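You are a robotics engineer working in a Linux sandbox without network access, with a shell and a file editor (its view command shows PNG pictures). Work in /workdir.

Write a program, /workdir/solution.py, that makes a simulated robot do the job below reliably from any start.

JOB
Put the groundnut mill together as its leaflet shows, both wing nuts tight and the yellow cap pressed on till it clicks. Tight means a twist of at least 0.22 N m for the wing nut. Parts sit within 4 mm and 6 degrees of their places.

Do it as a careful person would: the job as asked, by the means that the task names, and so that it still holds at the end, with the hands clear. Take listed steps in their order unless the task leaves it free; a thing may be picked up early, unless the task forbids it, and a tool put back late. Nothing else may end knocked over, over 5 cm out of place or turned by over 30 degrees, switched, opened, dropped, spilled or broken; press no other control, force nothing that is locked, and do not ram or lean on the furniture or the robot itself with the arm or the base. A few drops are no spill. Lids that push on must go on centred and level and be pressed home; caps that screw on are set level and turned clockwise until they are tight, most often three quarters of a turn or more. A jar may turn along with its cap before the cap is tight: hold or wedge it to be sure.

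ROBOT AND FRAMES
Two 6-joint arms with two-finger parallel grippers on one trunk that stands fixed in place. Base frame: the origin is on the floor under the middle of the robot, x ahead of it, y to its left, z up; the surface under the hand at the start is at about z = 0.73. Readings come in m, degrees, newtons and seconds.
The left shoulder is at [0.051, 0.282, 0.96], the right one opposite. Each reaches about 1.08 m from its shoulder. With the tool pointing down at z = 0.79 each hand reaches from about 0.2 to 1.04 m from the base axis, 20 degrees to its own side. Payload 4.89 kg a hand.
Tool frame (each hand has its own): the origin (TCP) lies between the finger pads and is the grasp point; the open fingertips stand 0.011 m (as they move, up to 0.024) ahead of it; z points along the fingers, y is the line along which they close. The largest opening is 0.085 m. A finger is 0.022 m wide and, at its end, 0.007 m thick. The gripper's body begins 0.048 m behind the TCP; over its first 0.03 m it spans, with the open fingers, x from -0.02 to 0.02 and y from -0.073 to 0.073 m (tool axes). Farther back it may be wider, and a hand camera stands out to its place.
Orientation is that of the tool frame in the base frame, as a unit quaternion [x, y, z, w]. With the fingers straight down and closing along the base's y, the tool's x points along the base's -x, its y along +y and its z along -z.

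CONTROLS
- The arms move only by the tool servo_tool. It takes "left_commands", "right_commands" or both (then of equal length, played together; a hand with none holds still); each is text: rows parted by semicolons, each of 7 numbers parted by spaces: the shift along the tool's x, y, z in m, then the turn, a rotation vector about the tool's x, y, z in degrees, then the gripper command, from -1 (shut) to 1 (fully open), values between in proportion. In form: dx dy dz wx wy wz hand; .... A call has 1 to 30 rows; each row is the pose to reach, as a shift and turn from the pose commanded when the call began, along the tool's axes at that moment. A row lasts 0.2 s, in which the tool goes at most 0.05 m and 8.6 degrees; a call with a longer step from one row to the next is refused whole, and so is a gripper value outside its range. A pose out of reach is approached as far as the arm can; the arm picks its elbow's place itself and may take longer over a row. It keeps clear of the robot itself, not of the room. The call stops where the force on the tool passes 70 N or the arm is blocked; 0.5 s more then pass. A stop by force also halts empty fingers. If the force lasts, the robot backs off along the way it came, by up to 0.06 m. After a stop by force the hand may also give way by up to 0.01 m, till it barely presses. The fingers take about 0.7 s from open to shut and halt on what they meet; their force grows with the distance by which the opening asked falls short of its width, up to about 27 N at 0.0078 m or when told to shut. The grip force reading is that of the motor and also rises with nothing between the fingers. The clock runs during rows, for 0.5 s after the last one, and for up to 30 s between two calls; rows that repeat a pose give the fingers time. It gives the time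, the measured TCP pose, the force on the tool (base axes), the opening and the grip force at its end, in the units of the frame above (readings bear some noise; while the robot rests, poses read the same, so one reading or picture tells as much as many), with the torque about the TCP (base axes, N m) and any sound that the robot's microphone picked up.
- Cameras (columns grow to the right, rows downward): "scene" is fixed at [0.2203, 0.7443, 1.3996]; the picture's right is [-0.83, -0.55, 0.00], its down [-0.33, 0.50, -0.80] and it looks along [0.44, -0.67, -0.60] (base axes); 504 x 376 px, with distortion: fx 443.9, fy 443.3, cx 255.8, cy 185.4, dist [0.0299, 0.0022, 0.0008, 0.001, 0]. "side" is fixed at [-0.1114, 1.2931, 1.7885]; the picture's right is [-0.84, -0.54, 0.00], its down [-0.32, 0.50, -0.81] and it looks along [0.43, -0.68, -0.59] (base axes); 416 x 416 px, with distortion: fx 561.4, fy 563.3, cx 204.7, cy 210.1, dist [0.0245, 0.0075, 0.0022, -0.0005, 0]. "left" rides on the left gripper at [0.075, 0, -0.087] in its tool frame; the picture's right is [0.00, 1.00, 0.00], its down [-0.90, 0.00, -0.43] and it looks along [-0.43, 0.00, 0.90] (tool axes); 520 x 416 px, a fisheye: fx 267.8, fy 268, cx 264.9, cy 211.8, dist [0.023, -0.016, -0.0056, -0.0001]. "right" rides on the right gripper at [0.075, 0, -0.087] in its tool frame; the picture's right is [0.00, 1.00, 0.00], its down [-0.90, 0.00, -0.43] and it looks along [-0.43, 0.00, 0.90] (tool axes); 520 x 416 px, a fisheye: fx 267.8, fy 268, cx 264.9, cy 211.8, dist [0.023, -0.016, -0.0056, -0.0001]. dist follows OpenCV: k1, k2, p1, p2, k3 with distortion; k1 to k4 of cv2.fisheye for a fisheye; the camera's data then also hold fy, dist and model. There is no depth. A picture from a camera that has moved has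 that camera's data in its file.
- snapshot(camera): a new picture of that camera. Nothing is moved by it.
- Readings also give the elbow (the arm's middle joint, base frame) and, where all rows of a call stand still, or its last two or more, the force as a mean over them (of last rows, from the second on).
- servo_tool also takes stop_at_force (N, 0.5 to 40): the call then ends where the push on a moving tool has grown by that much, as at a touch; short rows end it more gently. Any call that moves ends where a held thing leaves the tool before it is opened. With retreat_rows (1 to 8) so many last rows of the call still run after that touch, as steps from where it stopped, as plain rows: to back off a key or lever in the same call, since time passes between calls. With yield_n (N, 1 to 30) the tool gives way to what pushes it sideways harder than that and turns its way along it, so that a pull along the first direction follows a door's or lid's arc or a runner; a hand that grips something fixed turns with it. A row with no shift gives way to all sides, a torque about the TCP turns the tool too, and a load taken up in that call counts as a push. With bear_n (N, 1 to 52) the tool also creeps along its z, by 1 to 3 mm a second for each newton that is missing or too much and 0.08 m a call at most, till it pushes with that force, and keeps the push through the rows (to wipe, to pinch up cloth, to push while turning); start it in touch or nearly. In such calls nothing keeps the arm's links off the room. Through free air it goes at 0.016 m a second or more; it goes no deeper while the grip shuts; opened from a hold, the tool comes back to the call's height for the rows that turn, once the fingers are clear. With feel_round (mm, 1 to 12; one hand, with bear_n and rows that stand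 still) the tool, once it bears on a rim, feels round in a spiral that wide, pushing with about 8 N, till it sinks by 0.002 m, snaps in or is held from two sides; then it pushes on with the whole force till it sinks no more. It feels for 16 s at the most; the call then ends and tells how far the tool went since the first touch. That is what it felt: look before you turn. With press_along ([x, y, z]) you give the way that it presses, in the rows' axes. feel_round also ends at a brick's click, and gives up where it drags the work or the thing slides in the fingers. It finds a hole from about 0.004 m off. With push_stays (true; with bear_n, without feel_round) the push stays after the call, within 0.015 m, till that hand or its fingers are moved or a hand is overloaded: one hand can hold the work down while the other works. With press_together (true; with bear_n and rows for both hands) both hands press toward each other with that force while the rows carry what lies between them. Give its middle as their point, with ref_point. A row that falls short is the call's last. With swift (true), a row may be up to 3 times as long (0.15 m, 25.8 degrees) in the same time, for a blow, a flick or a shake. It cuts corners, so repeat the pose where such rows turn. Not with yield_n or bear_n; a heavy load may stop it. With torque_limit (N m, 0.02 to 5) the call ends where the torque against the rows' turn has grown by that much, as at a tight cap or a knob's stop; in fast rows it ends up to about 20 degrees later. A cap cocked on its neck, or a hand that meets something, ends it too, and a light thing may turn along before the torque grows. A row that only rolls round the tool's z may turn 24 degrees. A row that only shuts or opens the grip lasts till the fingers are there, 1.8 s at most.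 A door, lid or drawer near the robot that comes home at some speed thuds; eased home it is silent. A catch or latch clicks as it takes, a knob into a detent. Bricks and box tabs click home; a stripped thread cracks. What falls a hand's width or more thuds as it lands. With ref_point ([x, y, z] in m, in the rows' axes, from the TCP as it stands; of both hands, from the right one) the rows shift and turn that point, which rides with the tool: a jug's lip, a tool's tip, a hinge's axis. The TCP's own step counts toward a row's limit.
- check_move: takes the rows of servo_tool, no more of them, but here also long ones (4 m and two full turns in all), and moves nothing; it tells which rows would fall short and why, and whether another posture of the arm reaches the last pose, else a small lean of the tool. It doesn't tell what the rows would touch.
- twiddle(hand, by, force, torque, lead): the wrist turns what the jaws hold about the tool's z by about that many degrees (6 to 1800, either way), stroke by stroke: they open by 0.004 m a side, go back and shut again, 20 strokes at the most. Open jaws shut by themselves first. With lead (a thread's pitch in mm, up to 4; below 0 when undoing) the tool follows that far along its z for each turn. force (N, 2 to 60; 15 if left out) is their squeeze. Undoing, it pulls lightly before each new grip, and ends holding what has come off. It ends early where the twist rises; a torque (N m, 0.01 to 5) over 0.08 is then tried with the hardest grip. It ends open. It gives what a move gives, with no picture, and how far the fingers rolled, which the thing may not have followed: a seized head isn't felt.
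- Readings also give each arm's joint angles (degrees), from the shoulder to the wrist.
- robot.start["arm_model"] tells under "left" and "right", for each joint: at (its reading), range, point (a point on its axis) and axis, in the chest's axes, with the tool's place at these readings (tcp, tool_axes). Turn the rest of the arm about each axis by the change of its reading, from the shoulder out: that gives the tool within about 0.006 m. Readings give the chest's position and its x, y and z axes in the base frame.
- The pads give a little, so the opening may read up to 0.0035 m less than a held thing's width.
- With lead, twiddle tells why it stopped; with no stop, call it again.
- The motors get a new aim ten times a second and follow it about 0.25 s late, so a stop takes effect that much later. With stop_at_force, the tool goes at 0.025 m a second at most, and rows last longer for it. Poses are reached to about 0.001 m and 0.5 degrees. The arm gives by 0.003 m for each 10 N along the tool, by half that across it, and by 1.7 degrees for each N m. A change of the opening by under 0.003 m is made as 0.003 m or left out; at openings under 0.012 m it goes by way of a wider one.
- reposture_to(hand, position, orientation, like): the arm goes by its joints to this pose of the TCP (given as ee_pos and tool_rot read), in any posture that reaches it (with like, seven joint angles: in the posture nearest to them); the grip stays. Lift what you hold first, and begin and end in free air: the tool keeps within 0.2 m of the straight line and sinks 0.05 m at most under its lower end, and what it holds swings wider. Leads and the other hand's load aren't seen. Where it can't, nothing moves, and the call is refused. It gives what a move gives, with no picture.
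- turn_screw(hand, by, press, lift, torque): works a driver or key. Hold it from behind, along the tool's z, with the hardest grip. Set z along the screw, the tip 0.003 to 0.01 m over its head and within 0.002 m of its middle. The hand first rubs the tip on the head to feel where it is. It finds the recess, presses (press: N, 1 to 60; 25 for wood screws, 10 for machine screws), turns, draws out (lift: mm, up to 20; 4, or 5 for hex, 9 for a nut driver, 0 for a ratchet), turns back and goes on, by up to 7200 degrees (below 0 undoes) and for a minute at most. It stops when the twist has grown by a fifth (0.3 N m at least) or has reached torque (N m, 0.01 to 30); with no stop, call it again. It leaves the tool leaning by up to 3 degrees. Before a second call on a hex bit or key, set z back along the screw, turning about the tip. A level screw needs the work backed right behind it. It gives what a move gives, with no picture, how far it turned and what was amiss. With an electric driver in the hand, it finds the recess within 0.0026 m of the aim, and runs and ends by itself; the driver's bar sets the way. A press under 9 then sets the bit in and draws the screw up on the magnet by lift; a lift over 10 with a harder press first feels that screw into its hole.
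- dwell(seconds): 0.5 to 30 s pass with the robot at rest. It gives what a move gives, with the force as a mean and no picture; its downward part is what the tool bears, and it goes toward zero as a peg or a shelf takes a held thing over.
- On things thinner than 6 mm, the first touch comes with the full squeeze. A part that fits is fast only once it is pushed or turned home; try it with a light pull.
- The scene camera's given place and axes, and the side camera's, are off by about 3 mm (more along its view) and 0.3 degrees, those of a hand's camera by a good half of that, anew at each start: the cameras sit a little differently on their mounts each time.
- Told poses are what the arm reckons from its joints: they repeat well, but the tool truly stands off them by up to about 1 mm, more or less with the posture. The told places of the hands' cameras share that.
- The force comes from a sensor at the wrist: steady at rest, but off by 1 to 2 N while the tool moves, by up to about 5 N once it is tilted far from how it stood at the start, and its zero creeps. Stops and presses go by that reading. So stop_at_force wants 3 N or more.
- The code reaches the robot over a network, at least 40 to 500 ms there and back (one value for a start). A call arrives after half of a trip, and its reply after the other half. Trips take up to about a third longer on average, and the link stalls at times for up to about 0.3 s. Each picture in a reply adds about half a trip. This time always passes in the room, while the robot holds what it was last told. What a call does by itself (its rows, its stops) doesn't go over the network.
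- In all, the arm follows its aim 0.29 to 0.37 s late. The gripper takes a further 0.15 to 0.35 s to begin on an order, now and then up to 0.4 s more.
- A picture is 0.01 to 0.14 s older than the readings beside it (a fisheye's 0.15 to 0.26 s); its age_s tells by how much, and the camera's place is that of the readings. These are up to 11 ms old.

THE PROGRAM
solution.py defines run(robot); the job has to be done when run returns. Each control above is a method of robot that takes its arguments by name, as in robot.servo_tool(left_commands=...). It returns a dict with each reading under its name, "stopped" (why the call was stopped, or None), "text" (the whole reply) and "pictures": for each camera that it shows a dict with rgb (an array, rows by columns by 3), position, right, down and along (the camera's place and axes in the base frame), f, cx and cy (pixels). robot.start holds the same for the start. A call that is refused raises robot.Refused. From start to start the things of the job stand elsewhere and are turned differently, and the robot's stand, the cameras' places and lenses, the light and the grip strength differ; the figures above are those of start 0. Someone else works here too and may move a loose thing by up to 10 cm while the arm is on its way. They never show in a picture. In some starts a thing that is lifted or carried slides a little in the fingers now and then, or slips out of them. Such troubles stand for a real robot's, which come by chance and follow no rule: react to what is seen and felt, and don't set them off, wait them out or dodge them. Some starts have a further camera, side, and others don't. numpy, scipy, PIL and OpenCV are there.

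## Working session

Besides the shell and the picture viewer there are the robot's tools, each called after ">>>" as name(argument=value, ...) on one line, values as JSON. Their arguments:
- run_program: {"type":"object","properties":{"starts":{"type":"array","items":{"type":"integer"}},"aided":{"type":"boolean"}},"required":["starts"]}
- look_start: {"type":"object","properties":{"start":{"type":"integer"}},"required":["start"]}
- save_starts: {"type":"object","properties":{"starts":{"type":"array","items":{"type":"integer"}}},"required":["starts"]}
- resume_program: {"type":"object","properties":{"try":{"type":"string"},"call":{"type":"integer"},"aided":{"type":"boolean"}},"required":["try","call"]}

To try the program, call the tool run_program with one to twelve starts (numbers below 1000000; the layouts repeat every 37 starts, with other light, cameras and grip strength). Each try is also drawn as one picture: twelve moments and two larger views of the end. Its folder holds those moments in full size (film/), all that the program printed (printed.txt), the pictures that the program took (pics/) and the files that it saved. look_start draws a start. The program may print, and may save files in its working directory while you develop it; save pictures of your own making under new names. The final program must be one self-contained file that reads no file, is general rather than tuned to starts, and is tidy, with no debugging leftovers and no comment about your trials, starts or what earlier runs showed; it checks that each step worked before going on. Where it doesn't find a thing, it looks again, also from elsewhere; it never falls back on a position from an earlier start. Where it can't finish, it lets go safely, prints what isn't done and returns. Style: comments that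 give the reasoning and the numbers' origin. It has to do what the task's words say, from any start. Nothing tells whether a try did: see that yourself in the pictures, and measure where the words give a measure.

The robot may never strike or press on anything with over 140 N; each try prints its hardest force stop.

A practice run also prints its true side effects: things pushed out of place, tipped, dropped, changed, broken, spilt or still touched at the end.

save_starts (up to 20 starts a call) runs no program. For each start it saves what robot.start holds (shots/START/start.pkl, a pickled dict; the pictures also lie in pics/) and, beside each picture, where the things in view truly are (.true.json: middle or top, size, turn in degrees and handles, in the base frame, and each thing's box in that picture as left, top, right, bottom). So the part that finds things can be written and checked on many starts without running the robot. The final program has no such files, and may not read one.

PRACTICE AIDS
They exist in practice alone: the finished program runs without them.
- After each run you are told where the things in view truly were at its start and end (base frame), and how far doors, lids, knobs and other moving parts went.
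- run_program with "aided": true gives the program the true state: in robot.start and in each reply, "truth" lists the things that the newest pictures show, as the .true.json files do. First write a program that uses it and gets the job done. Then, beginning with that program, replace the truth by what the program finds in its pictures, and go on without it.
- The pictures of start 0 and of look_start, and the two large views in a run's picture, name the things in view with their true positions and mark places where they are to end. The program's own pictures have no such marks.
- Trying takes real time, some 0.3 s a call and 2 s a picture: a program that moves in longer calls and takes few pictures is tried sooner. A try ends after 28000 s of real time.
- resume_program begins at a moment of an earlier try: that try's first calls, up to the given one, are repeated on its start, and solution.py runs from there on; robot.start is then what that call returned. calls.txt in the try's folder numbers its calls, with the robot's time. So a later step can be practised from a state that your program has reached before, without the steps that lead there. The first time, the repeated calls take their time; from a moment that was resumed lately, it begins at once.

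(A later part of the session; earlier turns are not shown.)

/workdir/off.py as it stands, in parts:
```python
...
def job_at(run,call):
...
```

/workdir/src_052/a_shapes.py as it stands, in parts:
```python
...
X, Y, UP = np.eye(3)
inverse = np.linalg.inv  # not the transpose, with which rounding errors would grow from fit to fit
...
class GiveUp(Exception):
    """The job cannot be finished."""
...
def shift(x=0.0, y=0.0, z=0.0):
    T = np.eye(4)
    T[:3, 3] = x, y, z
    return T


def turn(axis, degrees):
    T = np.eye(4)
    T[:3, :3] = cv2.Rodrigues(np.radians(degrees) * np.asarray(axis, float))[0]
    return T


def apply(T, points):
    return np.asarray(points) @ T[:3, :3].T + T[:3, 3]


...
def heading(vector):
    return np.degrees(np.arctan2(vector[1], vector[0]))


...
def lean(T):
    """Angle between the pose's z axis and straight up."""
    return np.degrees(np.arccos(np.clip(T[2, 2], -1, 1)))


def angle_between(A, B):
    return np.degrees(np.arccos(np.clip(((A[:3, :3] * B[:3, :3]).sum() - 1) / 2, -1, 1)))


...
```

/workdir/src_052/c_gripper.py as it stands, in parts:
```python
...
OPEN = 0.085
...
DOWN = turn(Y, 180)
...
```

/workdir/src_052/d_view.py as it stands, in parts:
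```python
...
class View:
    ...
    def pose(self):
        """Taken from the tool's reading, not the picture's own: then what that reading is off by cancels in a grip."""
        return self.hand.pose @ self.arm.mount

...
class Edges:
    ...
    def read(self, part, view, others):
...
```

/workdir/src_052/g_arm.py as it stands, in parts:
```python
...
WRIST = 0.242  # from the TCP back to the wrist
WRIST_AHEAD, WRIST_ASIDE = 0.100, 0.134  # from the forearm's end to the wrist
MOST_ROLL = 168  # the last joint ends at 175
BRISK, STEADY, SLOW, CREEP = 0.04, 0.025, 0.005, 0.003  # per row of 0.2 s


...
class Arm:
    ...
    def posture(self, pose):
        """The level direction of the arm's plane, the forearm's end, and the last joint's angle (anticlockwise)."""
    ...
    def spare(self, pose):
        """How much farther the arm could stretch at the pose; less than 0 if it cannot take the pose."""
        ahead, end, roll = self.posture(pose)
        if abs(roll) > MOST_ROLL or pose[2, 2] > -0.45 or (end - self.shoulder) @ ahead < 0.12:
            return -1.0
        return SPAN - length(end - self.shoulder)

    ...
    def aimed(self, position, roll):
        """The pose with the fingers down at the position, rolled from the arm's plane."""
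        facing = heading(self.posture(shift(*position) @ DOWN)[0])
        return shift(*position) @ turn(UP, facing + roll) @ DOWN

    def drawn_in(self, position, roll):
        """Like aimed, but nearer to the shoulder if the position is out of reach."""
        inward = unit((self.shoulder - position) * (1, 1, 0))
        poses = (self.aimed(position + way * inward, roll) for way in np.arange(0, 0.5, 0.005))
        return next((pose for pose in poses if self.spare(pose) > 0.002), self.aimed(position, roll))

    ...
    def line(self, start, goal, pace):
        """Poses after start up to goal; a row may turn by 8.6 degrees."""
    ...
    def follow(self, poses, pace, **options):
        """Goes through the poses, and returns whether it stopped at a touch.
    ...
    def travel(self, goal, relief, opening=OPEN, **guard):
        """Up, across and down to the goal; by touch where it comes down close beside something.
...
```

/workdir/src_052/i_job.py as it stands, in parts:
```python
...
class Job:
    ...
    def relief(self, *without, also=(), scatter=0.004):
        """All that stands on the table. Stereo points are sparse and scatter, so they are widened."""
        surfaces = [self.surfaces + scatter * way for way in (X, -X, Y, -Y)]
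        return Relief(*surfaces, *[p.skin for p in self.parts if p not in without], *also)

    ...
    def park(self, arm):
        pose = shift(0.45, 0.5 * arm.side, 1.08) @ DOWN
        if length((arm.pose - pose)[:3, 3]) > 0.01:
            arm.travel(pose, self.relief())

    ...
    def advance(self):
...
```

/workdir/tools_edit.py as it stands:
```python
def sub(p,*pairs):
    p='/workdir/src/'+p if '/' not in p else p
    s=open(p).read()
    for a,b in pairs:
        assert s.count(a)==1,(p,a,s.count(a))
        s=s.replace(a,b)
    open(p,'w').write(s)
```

```bash
cd /workdir; cat > t_451.py <<'EOF'
from off import *
job=job_at('052_start451',213); arm=job.arms[0]
import json
class R:
    Refused=KeyError
    def servo_tool(s,**k): raise StopIteration
def fake_send(self,steps,**o):
    print('CALL',len(steps))
    for T in steps:
        P=self.pose@T; a,e,r=self.posture(P); left=np.cross(UP,a)
        print('  ',P[:3,3],'z',P[:3,2].round(2),'tilt %.0f roll %.0f spare %.3f'%(180-lean(P),r,self.spare(P)),'ahead',heading(a).round(1),'z.left %.2f'%(P[:3,2]@left),'end',e.round(3))
    self.pose=self.pose@steps[-1]; n[0]+=1
    if n[0]==2: raise SystemExit
    return False
n=[0]; Arm.send=fake_send
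print(arm.pose, arm.shoulder)
job.advance()
EOF
python3 t_451.py
```

```text
[[ 0.3573  0.6225  0.6963  0.6787]
 [ 0.2904 -0.7826  0.5507  0.0254]
 [ 0.8877  0.0055 -0.4604  0.7918]
 [ 0.      0.      0.      1.    ]] [0.0599 0.42   0.9599]
CALL 10
   [0.6787 0.0254 0.816 ] z [ 0.7   0.55 -0.46] tilt 63 roll -117 spare 0.215 ahead -38.4 z.left 0.86 end [0.522 0.054 0.887]
   [0.6787 0.0254 0.8403] z [ 0.7   0.55 -0.46] tilt 63 roll -117 spare 0.218 ahead -38.4 z.left 0.86 end [0.522 0.054 0.911]
   [0.6787 0.0254 0.8645] z [ 0.7   0.55 -0.46] tilt 63 roll -117 spare 0.219 ahead -38.4 z.left 0.86 end [0.522 0.054 0.935]
   [0.6787 0.0254 0.8887] z [ 0.7   0.55 -0.46] tilt 63 roll -117 spare 0.220 ahead -38.4 z.left 0.86 end [0.522 0.054 0.96 ]
   [0.6787 0.0254 0.9129] z [ 0.7   0.55 -0.46] tilt 63 roll -117 spare 0.219 ahead -38.4 z.left 0.86 end [0.522 0.054 0.984]
   [0.6787 0.0254 0.9372] z [ 0.7   0.55 -0.46] tilt 63 roll -117 spare 0.218 ahead -38.4 z.left 0.86 end [0.522 0.054 1.008]
   [0.6787 0.0254 0.9614] z [ 0.7   0.55 -0.46] tilt 63 roll -117 spare 0.215 ahead -38.4 z.left 0.86 end [0.522 0.054 1.032]
   [0.6787 0.0254 0.9614] z [ 0.7   0.55 -0.46] tilt 63 roll -117 spare 0.215 ahead -38.4 z.left 0.86 end [0.522 0.054 1.032]
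   [0.6787 0.0254 0.9614] z [ 0.7   0.55 -0.46] tilt 63 roll -117 spare 0.215 ahead -38.4 z.left 0.86 end [0.522 0.054 1.032]
   [0.6787 0.0254 0.9614] z [ 0.7   0.55 -0.46] tilt 63 roll -117 spare 0.215 ahead -38.4 z.left 0.86 end [0.522 0.054 1.032]
CALL 15
   [0.6787 0.0254 0.9614] z [ 0.7   0.55 -0.46] tilt 63 roll -117 spare 0.215 ahead -38.4 z.left 0.86 end [0.522 0.054 1.032]
   [0.6957 0.03   0.9614] z [ 0.66  0.52 -0.55] tilt 57 roll -113 spare 0.204 ahead -36.3 z.left 0.81 end [0.541 0.067 1.056]
   [0.7126 0.0345 0.9614] z [ 0.61  0.48 -0.63] tilt 51 roll -109 spare 0.192 ahead -34.0 z.left 0.74 end [0.562 0.081 1.078]
   [0.7296 0.0391 0.9614] z [ 0.56  0.44 -0.7 ] tilt 46 roll -106 spare 0.177 ahead -31.7 z.left 0.67 end [0.584 0.096 1.098]
   [0.7466 0.0436 0.9614] z [ 0.5   0.4  -0.77] tilt 40 roll -102 spare 0.161 ahead -29.4 z.left 0.59 end [0.608 0.111 1.117]
   [0.7635 0.0482 0.9614] z [ 0.44  0.35 -0.83] tilt 34 roll -99 spare 0.143 ahead -27.1 z.left 0.51 end [0.632 0.127 1.135]
   [0.7805 0.0527 0.9614] z [ 0.37  0.3  -0.88] tilt 28 roll -97 spare 0.123 ahead -24.8 z.left 0.42 end [0.658 0.144 1.15 ]
   [0.7975 0.0573 0.9614] z [ 0.3   0.24 -0.92] tilt 23 roll -94 spare 0.102 ahead -22.5 z.left 0.34 end [0.685 0.161 1.165]
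   [0.8144 0.0618 0.9614] z [ 0.23  0.18 -0.96] tilt 17 roll -92 spare 0.080 ahead -20.4 z.left 0.25 end [0.713 0.178 1.177]
   [0.8314 0.0664 0.9614] z [ 0.15  0.12 -0.98] tilt 11 roll -89 spare 0.056 ahead -18.3 z.left 0.16 end [0.742 0.195 1.188]
   [0.8484 0.0709 0.9614] z [ 0.08  0.06 -1.  ] tilt 6 roll -87 spare 0.031 ahead -16.3 z.left 0.08 end [0.771 0.213 1.196]
   [0.8653 0.0755 0.9614] z [-0. -0. -1.] tilt 0 roll -85 spare 0.006 ahead -14.4 z.left -0.00 end [0.802 0.23  1.203]
   [0.8653 0.0755 0.9614] z [-0. -0. -1.] tilt 0 roll -85 spare 0.006 ahead -14.4 z.left -0.00 end [0.802 0.23  1.203]
   [0.8653 0.0755 0.9614] z [-0. -0. -1.] tilt 0 roll -85 spare 0.006 ahead -14.4 z.left -0.00 end [0.802 0.23  1.203]
   [0.8653 0.0755 0.9614] z [-0. -0. -1.] tilt 0 roll -85 spare 0.006 ahead -14.4 z.left -0.00 end [0.802 0.23  1.203]
```

View /workdir/runs/052_start451/film.png

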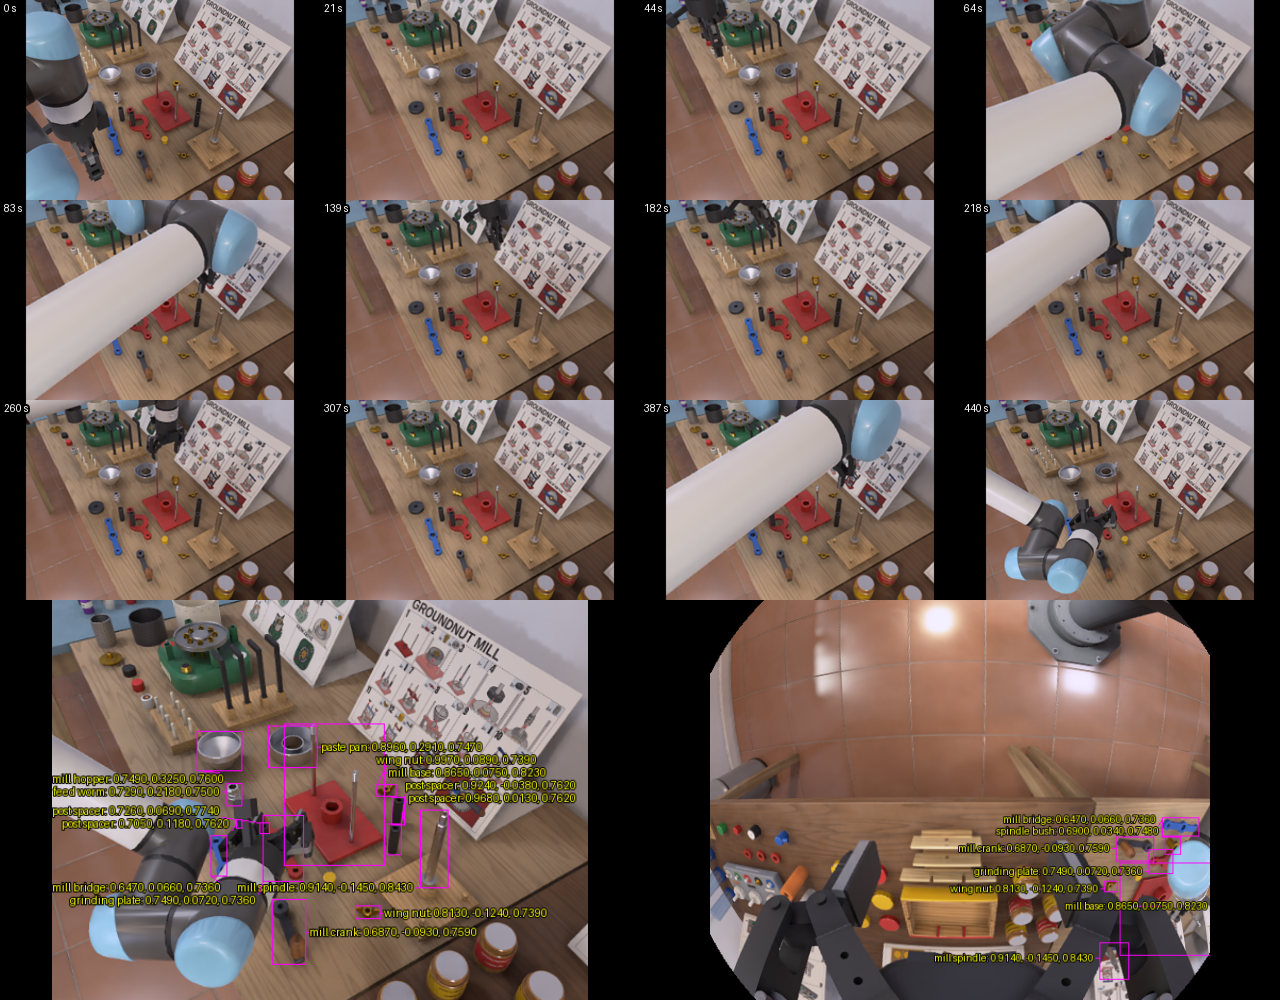

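```bash
cd /workdir; cat build.py; cat > p_451.py <<'EOF'


def run(robot):
    job = Job(robot); arm = job.arms[0]
    arm.read(robot.start); arm.asked = OPEN
    print({k: v for k, v in robot.start.items() if 'joint' in k or 'elbow' in k})
    print(robot.start['arm_model']['left'] if 'arm_model' in robot.start else '')
    goal = arm.drawn_in(np.array([0.8653, 0.0755, 0.9614]), -85)
    rows = [arm.pose] + arm.line(arm.pose, goal, BRISK)
    def text(steps): return '; '.join(' '.join(f'{v:.5f}' for v in (*T[:3, 3], *Rotation.from_matrix(T[:3, :3]).as_rotvec(degrees=True), 1)) for T in steps)
    for n in (1, 2, 3, len(rows)):
        print(n, robot.check_move(left_commands=text([inverse(arm.pose) @ r for r in rows[:n]]))['text'])
EOF
python3 build.py resume 052_start451 213 patch p_451.py
```

```text
"""python3 build.py [final] [resume RUN CALL] [patch FILE]: joins src/ into solution.py"""
import glob,sys,pickle,base64,zlib
A=sys.argv
final='final' in A
text=''.join(open(f).read() for f in sorted(glob.glob('/workdir/src/*.py')) if not (final and 'y_debug' in f))
if final: text=''.join(l for l in text.splitlines(True) if not l.rstrip().endswith('#dbg'))
if 'resume' in A:
    k=A.index('resume'); state=pickle.load(open(f'/workdir/runs/{A[k+1]}/states.pkl','rb'))[int(A[k+2])]
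    import cv2
    first=A[A.index('first')+1] if 'first' in A else A[k+1]
    f=[r for r in pickle.load(open(f'/workdir/runs/{first}/records.pkl','rb')) if r['tag']=='found'][0]
    ds=[pickle.load(open(f'/workdir/runs/{first}/v%03d.pkl'%n,'rb')) for n in [r for r in pickle.load(open(f'/workdir/runs/{first}/records.pkl','rb')) if r['tag']=='survey'][0]['views'][::2]]
    for d in ds: d['pic']['rgb']=cv2.imencode('.jpg',cv2.imdecode(d['pic']['rgb'],1),[cv2.IMWRITE_JPEG_QUALITY,90])[1]; d['truth']=None
    state['first']=ds,f['mill']+f['loose']
    text+='\nimport base64, zlib\nRESUME = pickle.loads(zlib.decompress(base64.b64decode(%r)))\n'%base64.b64encode(zlib.compress(pickle.dumps(state)))
if 'stop' in A: text+='\nSTOP_AT = %s\n'%A[A.index('stop')+1]
if 'patch' in A: text+='\n'+open(A[A.index('patch')+1]).read()
compile(text,'solution.py','exec'); open('/workdir/solution.py','w').write(text); print(len(text.splitlines()),'lines')
2372 lines
```

>>> resume_program(try="runs/052_start451", call=214, aided=true)

```text
start 451: the program ran to its end; ended at 438 s after 4 calls; force stops 0; side effects: none; picture: runs/053_start451/film.png
truly, at the start (base frame, m): mill base middle [0.865, 0.075, 0.823], turned -90.0 degrees; paste pan middle [0.896, 0.291, 0.747], turned 37.0 degrees; spindle bush middle [0.962, 0.157, 0.748], turned -124.0 degrees; mill spindle middle [0.914, -0.145, 0.843], turned -89.0 degrees; grinding burr middle [0.643, 0.217, 0.737], turned 135.0 degrees; feed worm middle [0.729, 0.218, 0.75], turned -123.0 degrees; post spacer middle [0.705, 0.118, 0.762], turned 113.0 degrees; post spacer middle [0.968, 0.013, 0.762], turned 144.0 degrees; post spacer middle [0.924, -0.038, 0.762], turned 9.0 degrees; post spacer middle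 [0.726, 0.069, 0.774], turned -127.0 degrees; grinding plate middle [0.749, 0.072, 0.736], turned -89.0 degrees; mill hopper middle [0.749, 0.325, 0.76], turned 84.0 degrees; mill bridge middle [0.647, 0.066, 0.736], turned -98.0 degrees; mill crank middle [0.687, -0.093, 0.759], turned -99.0 degrees; wing nut middle [0.997, 0.089, 0.739], turned -8.0 degrees; wing nut middle [0.813, -0.124, 0.739], turned 141.0 degrees
truly, at the end (base frame, m): mill base middle [0.865, 0.075, 0.823], turned -90.0 degrees; paste pan middle [0.896, 0.291, 0.747], turned 37.0 degrees; spindle bush middle [0.69, 0.034, 0.748], turned -124.0 degrees; mill spindle middle [0.914, -0.145, 0.843], turned -89.0 degrees; grinding burr middle [0.643, 0.217, 0.737], turned 135.0 degrees; feed worm middle [0.729, 0.218, 0.75], turned -123.0 degrees; post spacer middle [0.705, 0.118, 0.762], turned 113.0 degrees; post spacer middle [0.968, 0.013, 0.762], turned 144.0 degrees; post spacer middle [0.924, -0.038, 0.762], turned 9.0 degrees; post spacer middle [0.726, 0.069, 0.774], turned -127.0 degrees; grinding plate middle [0.749, 0.072, 0.736], turned -89.0 degrees; mill hopper middle [0.749, 0.325, 0.76], turned 84.0 degrees; mill bridge middle [0.647, 0.066, 0.736], turned -98.0 degrees; mill crank middle [0.687, -0.093, 0.759], turned -99.0 degrees; wing nut middle [0.997, 0.089, 0.739], turned -8.0 degrees; wing nut middle [0.813, -0.124, 0.739], turned 141.0 degrees
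{'left_joint angles': [38.4, 41.8, 0.0, 86.7, 152.4, 149.9, -116.7], 'left_elbow': [0.278, 0.2381, 1.277], 'right_joint angles': [-31.2, -15.5, 0.0, 112.7, 97.2, 90.0, -31.1], 'right_elbow': [-0.034, -0.355, 1.37], "left joints allow a turn about the tool's z of": [50.0, -290.0]}
{'at': [3.03, 8.73, 0.0, 92.83, 101.57, 89.99, 3.06], 'range': [[-170.0, 170.0], [-95.0, 112.0], [0.0, 0.0], [2.0, 164.0], [-66.0, 273.0], [-170.0, 170.0], [-175.0, 175.0]], 'point': [[0.06, 0.42, 0.0], [0.0527, 0.2822, 0.0], [0.0527, 0.2822, 0.0], [0.1241, 0.4096, 0.4201], [0.5076, 0.3893, 0.3415], [0.5009, 0.2625, 0.3415], [0.6007, 0.2572, 0.2415]], 'axis': [[0.0, 0.0, -1.0], [0.0528, 0.9986, 0.0], [0.0, 0.0, 0.0], [0.0528, 0.9986, 0.0], [-0.0528, -0.9986, 0.0], [0.9986, -0.0528, 0.0002], [-0.0001, 0.0001, 1.0]], 'slides': [False, False, False, False, False, False, False], 'tcp': [0.6008, 0.2572, 0.0995], 'tool_axes': [[-1.0, -0.0006, -0.0001], [-0.0006, 1.0, -0.0001], [0.0001, -0.0001, -1.0]]}
1 every row is in reach
2 every row is in reach
3 every row is in reach
11 every row is in reach
```

```bash
cd /workdir; cat > p_451.py <<'EOF'


def run(robot):
    job = Job(robot); arm = job.arms[0]
    arm.read(robot.start)
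    real = robot.servo_tool
    class R:
        Refused = robot.Refused
        def servo_tool(s, **k):
            print(k['left_commands'].replace(';', '\n')[:400])
            print(robot.check_move(**k)['text'])
            r = real(**k); print(r['text'][:900]); raise GiveUp('x')
    arm.robot = R()
    try: job.advance()
    except GiveUp: pass
EOF
python3 build.py resume 052_start451 213 patch p_451.py
```

```text
2375 lines
```

>>> resume_program(try="runs/052_start451", call=214)

```text
start 451: the program ran to its end; ended at 441 s after 2 calls; force stops 1, the hardest at 228 N; side effects: none; picture: runs/054_start451/film.png
truly, at the start (base frame, m): mill base middle [0.865, 0.075, 0.823], turned -90.0 degrees; paste pan middle [0.896, 0.291, 0.747], turned 37.0 degrees; spindle bush middle [0.962, 0.157, 0.748], turned -124.0 degrees; mill spindle middle [0.914, -0.145, 0.843], turned -89.0 degrees; grinding burr middle [0.643, 0.217, 0.737], turned 135.0 degrees; feed worm middle [0.729, 0.218, 0.75], turned -123.0 degrees; post spacer middle [0.705, 0.118, 0.762], turned 113.0 degrees; post spacer middle [0.968, 0.013, 0.762], turned 144.0 degrees; post spacer middle [0.924, -0.038, 0.762], turned 9.0 degrees; post spacer middle [0.726, 0.069, 0.774], turned -127.0 degrees; grinding plate middle [0.749, 0.072, 0.736], turned -89.0 degrees; mill hopper middle [0.749, 0.325, 0.76], turned 84.0 degrees; mill bridge middle [0.647, 0.066, 0.736], turned -98.0 degrees; mill crank middle [0.687, -0.093, 0.759], turned -99.0 degrees; wing nut middle [0.997, 0.089, 0.739], turned -8.0 degrees; wing nut middle [0.813, -0.124, 0.739], turned 141.0 degrees
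truly, at the end (base frame, m): mill base middle [0.865, 0.075, 0.823], turned -90.0 degrees; paste pan middle [0.896, 0.291, 0.747], turned 37.0 degrees; spindle bush middle [0.69, 0.034, 0.748], turned -124.0 degrees; mill spindle middle [0.914, -0.145, 0.843], turned -89.0 degrees; grinding burr middle [0.643, 0.217, 0.737], turned 135.0 degrees; feed worm middle [0.729, 0.218, 0.75], turned -123.0 degrees; post spacer middle [0.705, 0.118, 0.762], turned 113.0 degrees; post spacer middle [0.968, 0.013, 0.762], turned 144.0 degrees; post spacer middle [0.924, -0.038, 0.762], turned 9.0 degrees; post spacer middle [0.726, 0.069, 0.774], turned -127.0 degrees; grinding plate middle [0.749, 0.072, 0.736], turned -89.0 degrees; mill hopper middle [0.749, 0.325, 0.76], turned 84.0 degrees; mill bridge middle [0.647, 0.066, 0.736], turned -98.0 degrees; mill crank middle [0.687, -0.093, 0.759], turned -99.0 degrees; wing nut middle [0.997, 0.089, 0.739], turned -8.0 degrees; wing nut middle [0.813, -0.124, 0.739], turned 141.0 degrees
0.00009 0.00000 -0.00005 0.00000 -0.00000 -0.00000 1.00000
 0.00821 0.00764 0.01571 0.26773 -6.25454 -4.19046 1.00000
 0.01634 0.01528 0.03147 0.99356 -12.48944 -8.35584 1.00000
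 0.02447 0.02293 0.04723 2.17736 -18.68772 -12.47089 1.00000
 0.03259 0.03057 0.06299 3.81894 -24.83208 -16.50995 1.00000
 0.04072 0.03821 0.07875 5.91795 -30.90470 -20.44684 1.00000
 0.04884 0.04585 0.09451 8.47382 -36.88
every row is in reach
time_s: 440.7
left_ee_pos: [0.7315, 0.0131, 0.8693]
left_tool_rot: [0.684, 0.418, 0.571, -0.177]
left_force: [69.2, -16.0, -144.8]
left_moment: [3.01, -13.3, 2.88]
left_grip_width: 0.0609
left_finger_force: 0.0
left_joint angles: [38.4, 59.8, 0.0, 70.3, 140.3, 163.3, -86.3]
left_elbow: [0.3431, 0.1861, 1.174]
right_ee_pos: [0.4523, -0.5, 1.0771]
right_tool_rot: [0.001, 1.0, 0.0, -0.002]
right_force: [1.2, -0.4, -0.9]
right_moment: [0.04, 0.14, 0.0]
right_grip_width: 0.0853
right_finger_force: 0.1
right_joint angles: [-31.2, -15.4, 0.0, 112.7, 97.2, 90.0, -31.1]
right_elbow: [-0.0329, -0.3561, 1.37]
left joints allow a turn about the tool's z of: [70.0, -130.0]
chest position: [0.0009, -0.0001, 0.9601]
chest axes: [[1.0, 0.0002, -0.0012], [-0.0002, 1.0, 0.0001], [0.0012, -0.0001, 1.0]]
stops so far: 1, the hardest at 228 N
stopped in row 2 (left hand): the force on the tool passed its lim
```

```bash
cd /workdir; cat > p_451.py <<'EOF'


def run(robot):
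    job = Job(robot); arm = job.arms[0]
    last = {}
    real = robot.servo_tool
    class R:
        Refused = robot.Refused
        def servo_tool(s, **k):
            r = real(**k); n = k['left_commands'].count(';') + 1
            last.update(extra=r['time_s'] - last.get('t', 0) - 0.2 * n, t=r['time_s'], j=r['left_joint angles'], why=r['stopped']); return r
    arm.robot = R()
    home = np.array((0.62, 0.22, 1.16))
    for sign in (1, -1):
        for roll in range(-150, 151, 30):
            out = []
            for tilt in (48, 55, 62):
                up = arm.aimed(home, roll)
                about = shift(*apply(up, -WRIST * UP))
                pose = about @ turn(arm.posture(up)[0], sign * tilt) @ inverse(about) @ up
                try:
                    arm.follow([up], BRISK)
                    arm.asked = 0.045
                    arm.follow([pose], BRISK); e1, j = last['extra'], last['j']
                    arm.asked = OPEN
                    arm.follow([up], BRISK); e2 = last['extra']
                    out.append('%.0f: %.1f %.1f' % (j[5], e1, e2))
                except Retry as e:
                    out.append('%d %s %s %s' % (tilt, e, last['j'], (last['why'] or '')[:80]))
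            print(sign, roll, ' | '.join(out))
EOF
python3 build.py patch p_451.py
```

```text
2387 lines
```

>>> run_program(starts=[451], aided=true)

```text
start 451: the program ran to its end; ended at 450 s after 195 calls; force stops 0; side effects: none; picture: runs/055_start451/film.png
truly, at the start (base frame, m): mill base middle [0.865, 0.075, 0.823], turned -90.0 degrees; paste pan middle [0.896, 0.291, 0.747], turned 37.0 degrees; spindle bush middle [0.962, 0.157, 0.748], turned -124.0 degrees; mill spindle middle [0.914, -0.145, 0.843], turned -89.0 degrees; grinding burr middle [0.643, 0.217, 0.737], turned 135.0 degrees; feed worm middle [0.729, 0.218, 0.75], turned -123.0 degrees; post spacer middle [0.705, 0.118, 0.762], turned 113.0 degrees; post spacer middle [0.968, 0.013, 0.762], turned 144.0 degrees; post spacer middle [0.924, -0.038, 0.762], turned 9.0 degrees; post spacer middle [0.726, 0.069, 0.774], turned -127.0 degrees; grinding plate middle [0.749, 0.072, 0.736], turned -89.0 degrees; mill hopper middle [0.749, 0.325, 0.76], turned 84.0 degrees; mill bridge middle [0.647, 0.066, 0.736], turned -98.0 degrees; mill crank middle [0.687, -0.093, 0.759], turned -99.0 degrees; wing nut middle [0.997, 0.089, 0.739], turned -8.0 degrees; wing nut middle [0.813, -0.124, 0.739], turned 141.0 degrees
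truly, at the end (base frame, m): mill base middle [0.865, 0.075, 0.823], turned -90.0 degrees; paste pan middle [0.896, 0.291, 0.747], turned 37.0 degrees; spindle bush middle [0.962, 0.157, 0.748], turned -124.0 degrees; mill spindle middle [0.914, -0.145, 0.843], turned -89.0 degrees; grinding burr middle [0.643, 0.217, 0.737], turned 135.0 degrees; feed worm middle [0.729, 0.218, 0.75], turned -123.0 degrees; post spacer middle [0.705, 0.118, 0.762], turned 113.0 degrees; post spacer middle [0.968, 0.013, 0.762], turned 144.0 degrees; post spacer middle [0.924, -0.038, 0.762], turned 9.0 degrees; post spacer middle [0.726, 0.069, 0.774], turned -127.0 degrees; grinding plate middle [0.749, 0.072, 0.736], turned -89.0 degrees; mill hopper middle [0.749, 0.325, 0.76], turned 84.0 degrees; mill bridge middle [0.647, 0.066, 0.736], turned -98.0 degrees; mill crank middle [0.687, -0.093, 0.759], turned -99.0 degrees; wing nut middle [0.997, 0.089, 0.739], turned -8.0 degrees; wing nut middle [0.813, -0.124, 0.739], turned 141.0 degrees
1 -150 138: 0.7 0.7 | 145: 0.7 0.7 | 62 the left arm fell short [6.8, 11.8, 0.0, 74.0, 86.3, 150.3, -150.1] 
1 -120 138: 0.7 0.7 | 145: 0.7 0.7 | 62 the left arm fell short [7.3, 12.5, 0.0, 72.2, 83.3, 148.1, -118.4] 
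1 -90 138: 0.7 0.7 | 145: 0.7 0.7 | 152: 0.7 0.7
1 -60 138: 0.7 0.7 | 145: 0.7 0.7 | 152: 0.7 0.7
1 -30 138: 0.7 0.7 | 145: 0.7 0.7 | 152: 0.6 0.7
1 0 138: 0.7 0.7 | 145: 0.7 0.7 | 152: 0.8 0.6
1 30 138: 0.7 0.8 | 145: 0.8 0.7 | 62 the left arm fell short [6.9, 12.0, 0.0, 73.4, 85.1, 150.0, 30.4] 
1 60 138: 0.7 0.7 | 145: 0.7 0.7 | 62 the left arm fell short [7.1, 12.0, 0.0, 73.0, 85.0, 147.8, 60.4] 
1 90 138: 0.7 0.7 | 145: 0.7 0.7 | 152: 0.7 0.7
1 120 138: 0.7 0.7 | 145: 0.7 0.8 | 152: 0.7 0.7
1 150 138: 0.7 0.7 | 145: 0.7 0.7 | 152: 0.7 0.7
-1 -150 43: 0.7 0.7 | 35: 0.7 0.7 | 28: 0.7 0.7
-1 -120 42: 0.7 0.7 | 35: 0.7 0.7 | 28: 0.7 0.7
-1 -90 42: 0.7 0.7 | 35: 0.7 0.7 | 28: 0.7 0.7
-1 -60 42: 0.7 0.7 | 35: 0.7 0.7 | 28: 0.8 0.7
-1 -30 42: 0.7 0.7 | 35: 0.7 0.7 | 28: 0.7 0.7
-1 0 42: 0.7 0.7 | 35: 0.7 0.7 | 28: 0.7 0.7
-1 30 42: 0.7 0.7 | 35: 0.7 0.7 | 28: 0.7 0.7
-1 60 42: 0.7 0.7 | 35: 0.7 0.7 | 28: 0.7 0.7
-1 90 42: 0.7 0.7 | 35: 0.7 0.7 | 28: 0.7 0.7
-1 120 42: 0.7 0.7 | 35: 0.7 0.7 | 28: 0.7 0.7
-1 150 42: 0.6 0.8 | 35: 0.6 0.7 | 28: 0.7 0.7
```

```bash
cd /workdir; cat > e1.py <<'EOF'
from tools_edit import sub
sub('g_arm.py',
('''        if abs(roll) > MOST_ROLL or pose[2, 2] > -0.45 or (end - self.shoulder) @ ahead < 0.12:
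''','''        fold = self.side * np.degrees(np.arcsin(np.cross(UP, ahead) @ pose[:3, 2]))
        if abs(roll) > MOST_ROLL or fold > MOST_FOLD or pose[2, 2] > -0.45 or (end - self.shoulder) @ ahead < 0.12:
'''),
('''MOST_ROLL = 168  # the last joint ends at 175
''','''MOST_ROLL = 168  # the last joint ends at 175
MOST_FOLD = 48  # of the hand toward the forearm's side; at 58 degrees they touch, and the arm swerves to get clear
'''))
EOF
python3 e1.py; cat > p_451.py <<'EOF'


def run(robot):
    job = Job(robot); rng = np.random.default_rng(0)
    for arm in job.arms: job.park(arm)
    def text(steps): return '; '.join(' '.join(f'{v:.5f}' for v in (*T[:3, 3], *Rotation.from_matrix(T[:3, :3]).as_rotvec(degrees=True), 1)) for T in steps)
    for arm in job.arms:
        arm.travel(arm.aimed(np.array((0.68, 0.1 * arm.side, 1.0)), 0), job.relief())
        n = bad = 0
        while n < 400:
            way = rng.uniform(0, 360); tilt = rng.choice([30, 45, 55, 62, 62])
            pose = shift(rng.uniform(0.44, 0.95), rng.uniform(-0.27, 0.55), rng.uniform(0.75, 1.0)) @ turn(turn(UP, way)[:3, 0], tilt) @ turn(UP, rng.uniform(0, 360)) @ DOWN
            rows = arm.line(arm.pose, pose, 0.05)
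            if len(rows) > 30 or min(arm.spare(r) for r in rows) < 0 or max(angle_between(arm.pose, r) for r in rows) > 175: continue
            n += 1
            t = robot.check_move(**{arm.name + '_commands': text([inverse(arm.pose) @ r for r in rows])})['text']
            if 'every row' not in t:
                bad += 1
                a, e, roll = arm.posture(pose)
                if bad < 25: print(arm.name, pose[:3, 3].round(2), 'tilt', tilt, 'ahead %.2f fold %.2f' % (a @ pose[:3, 2], arm.side * np.cross(UP, a) @ pose[:3, 2]), 'roll %.0f out %.2f end' % (roll, (e - arm.shoulder) @ a), e.round(2), len(rows), t[:110].replace('\n', ' '))
        print(arm.name, 'bad', bad)
        job.park(arm)
EOF
python3 build.py patch p_451.py
```

```text
2381 lines
```

>>> run_program(starts=[451], aided=true)

```text
start 451: the program ran to its end; ended at 130 s after 813 calls; force stops 0; side effects: none; picture: runs/056_start451/film.png
truly, at the start (base frame, m): mill base middle [0.865, 0.075, 0.823], turned -90.0 degrees; paste pan middle [0.896, 0.291, 0.747], turned 37.0 degrees; spindle bush middle [0.962, 0.157, 0.748], turned -124.0 degrees; mill spindle middle [0.914, -0.145, 0.843], turned -89.0 degrees; grinding burr middle [0.643, 0.217, 0.737], turned 135.0 degrees; feed worm middle [0.729, 0.218, 0.75], turned -123.0 degrees; post spacer middle [0.705, 0.118, 0.762], turned 113.0 degrees; post spacer middle [0.968, 0.013, 0.762], turned 144.0 degrees; post spacer middle [0.924, -0.038, 0.762], turned 9.0 degrees; post spacer middle [0.726, 0.069, 0.774], turned -127.0 degrees; grinding plate middle [0.749, 0.072, 0.736], turned -89.0 degrees; mill hopper middle [0.749, 0.325, 0.76], turned 84.0 degrees; mill bridge middle [0.647,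 0.066, 0.736], turned -98.0 degrees; mill crank middle [0.687, -0.093, 0.759], turned -99.0 degrees; wing nut middle [0.997, 0.089, 0.739], turned -8.0 degrees; wing nut middle [0.813, -0.124, 0.739], turned 141.0 degrees
truly, at the end (base frame, m): mill base middle [0.865, 0.075, 0.823], turned -90.0 degrees; paste pan middle [0.896, 0.291, 0.747], turned 37.0 degrees; spindle bush middle [0.962, 0.157, 0.748], turned -124.0 degrees; mill spindle middle [0.914, -0.145, 0.843], turned -89.0 degrees; grinding burr middle [0.643, 0.217, 0.737], turned 135.0 degrees; feed worm middle [0.729, 0.218, 0.75], turned -123.0 degrees; post spacer middle [0.705, 0.118, 0.762], turned 113.0 degrees; post spacer middle [0.968, 0.013, 0.762], turned 144.0 degrees; post spacer middle [0.924, -0.038, 0.762], turned 9.0 degrees; post spacer middle [0.726, 0.069, 0.774], turned -127.0 degrees; grinding plate middle [0.749, 0.072, 0.736], turned -89.0 degrees; mill hopper middle [0.749, 0.325, 0.76], turned 84.0 degrees; mill bridge middle [0.647, 0.066, 0.736], turned -98.0 degrees; mill crank middle [0.687, -0.093, 0.759], turned -99.0 degrees; wing nut middle [0.997, 0.089, 0.739], turned -8.0 degrees; wing nut middle [0.813, -0.124, 0.739], turned 141.0 degrees
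left [0.45 0.23 0.77] tilt 62 ahead 0.84 fold -0.28 roll -37 out 0.13 end [0.19 0.42 0.8 ] 9 left hand would fall short: row 9 (row 9: the arm would meet the robot's body; short by 0.033 m and 6.0 degree
left [0.49 0.33 0.78] tilt 62 ahead 0.84 fold -0.26 roll -26 out 0.14 end [0.19 0.46 0.81] 8 left hand would fall short: row 8 (row 8: the arm would meet the robot's body; short by 0.032 m and 5.0 degree
left [0.51 0.49 0.77] tilt 62 ahead 0.58 fold -0.67 roll -108 out 0.15 end [0.16 0.53 0.8 ] 12 left hand would fall short: row 11, 12 (row 11: the arm would meet the robot's body; short by 0.012 m and 2.0 
left [0.49 0.28 0.95] tilt 62 ahead 0.47 fold -0.75 roll -7 out 0.13 end [0.18 0.48 0.99] 9 left hand would fall short: row 9 (row 9: the arm would meet the robot's body; short by 0.008 m and 2.0 degree
left bad 4
right [ 0.44 -0.24  0.89] tilt 55 ahead 0.19 fold -0.80 roll 125 out 0.13 end [ 0.18 -0.47  1.  ] 14 right hand would fall short: row 14 (row 14: the arm would meet the robot's body; short by 0.009 m and 3.0 deg
right [ 0.46 -0.1   0.8 ] tilt 62 ahead 0.56 fold 0.69 roll 154 out 0.31 end [ 0.29 -0.21  0.83] 22 right hand would fall short: row 22 (row 22: the arm would meet the robot's body; short by 0.003 m and 2.0 deg
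right [0.46 0.45 0.89] tilt 55 ahead 0.56 fold 0.60 roll -149 out 0.75 end [0.37 0.26 0.96] 17 right hand would fall short: row 17 (row 17: the arm would meet the other arm; short by 0.029 m and 6.0 degree
right bad 3
```

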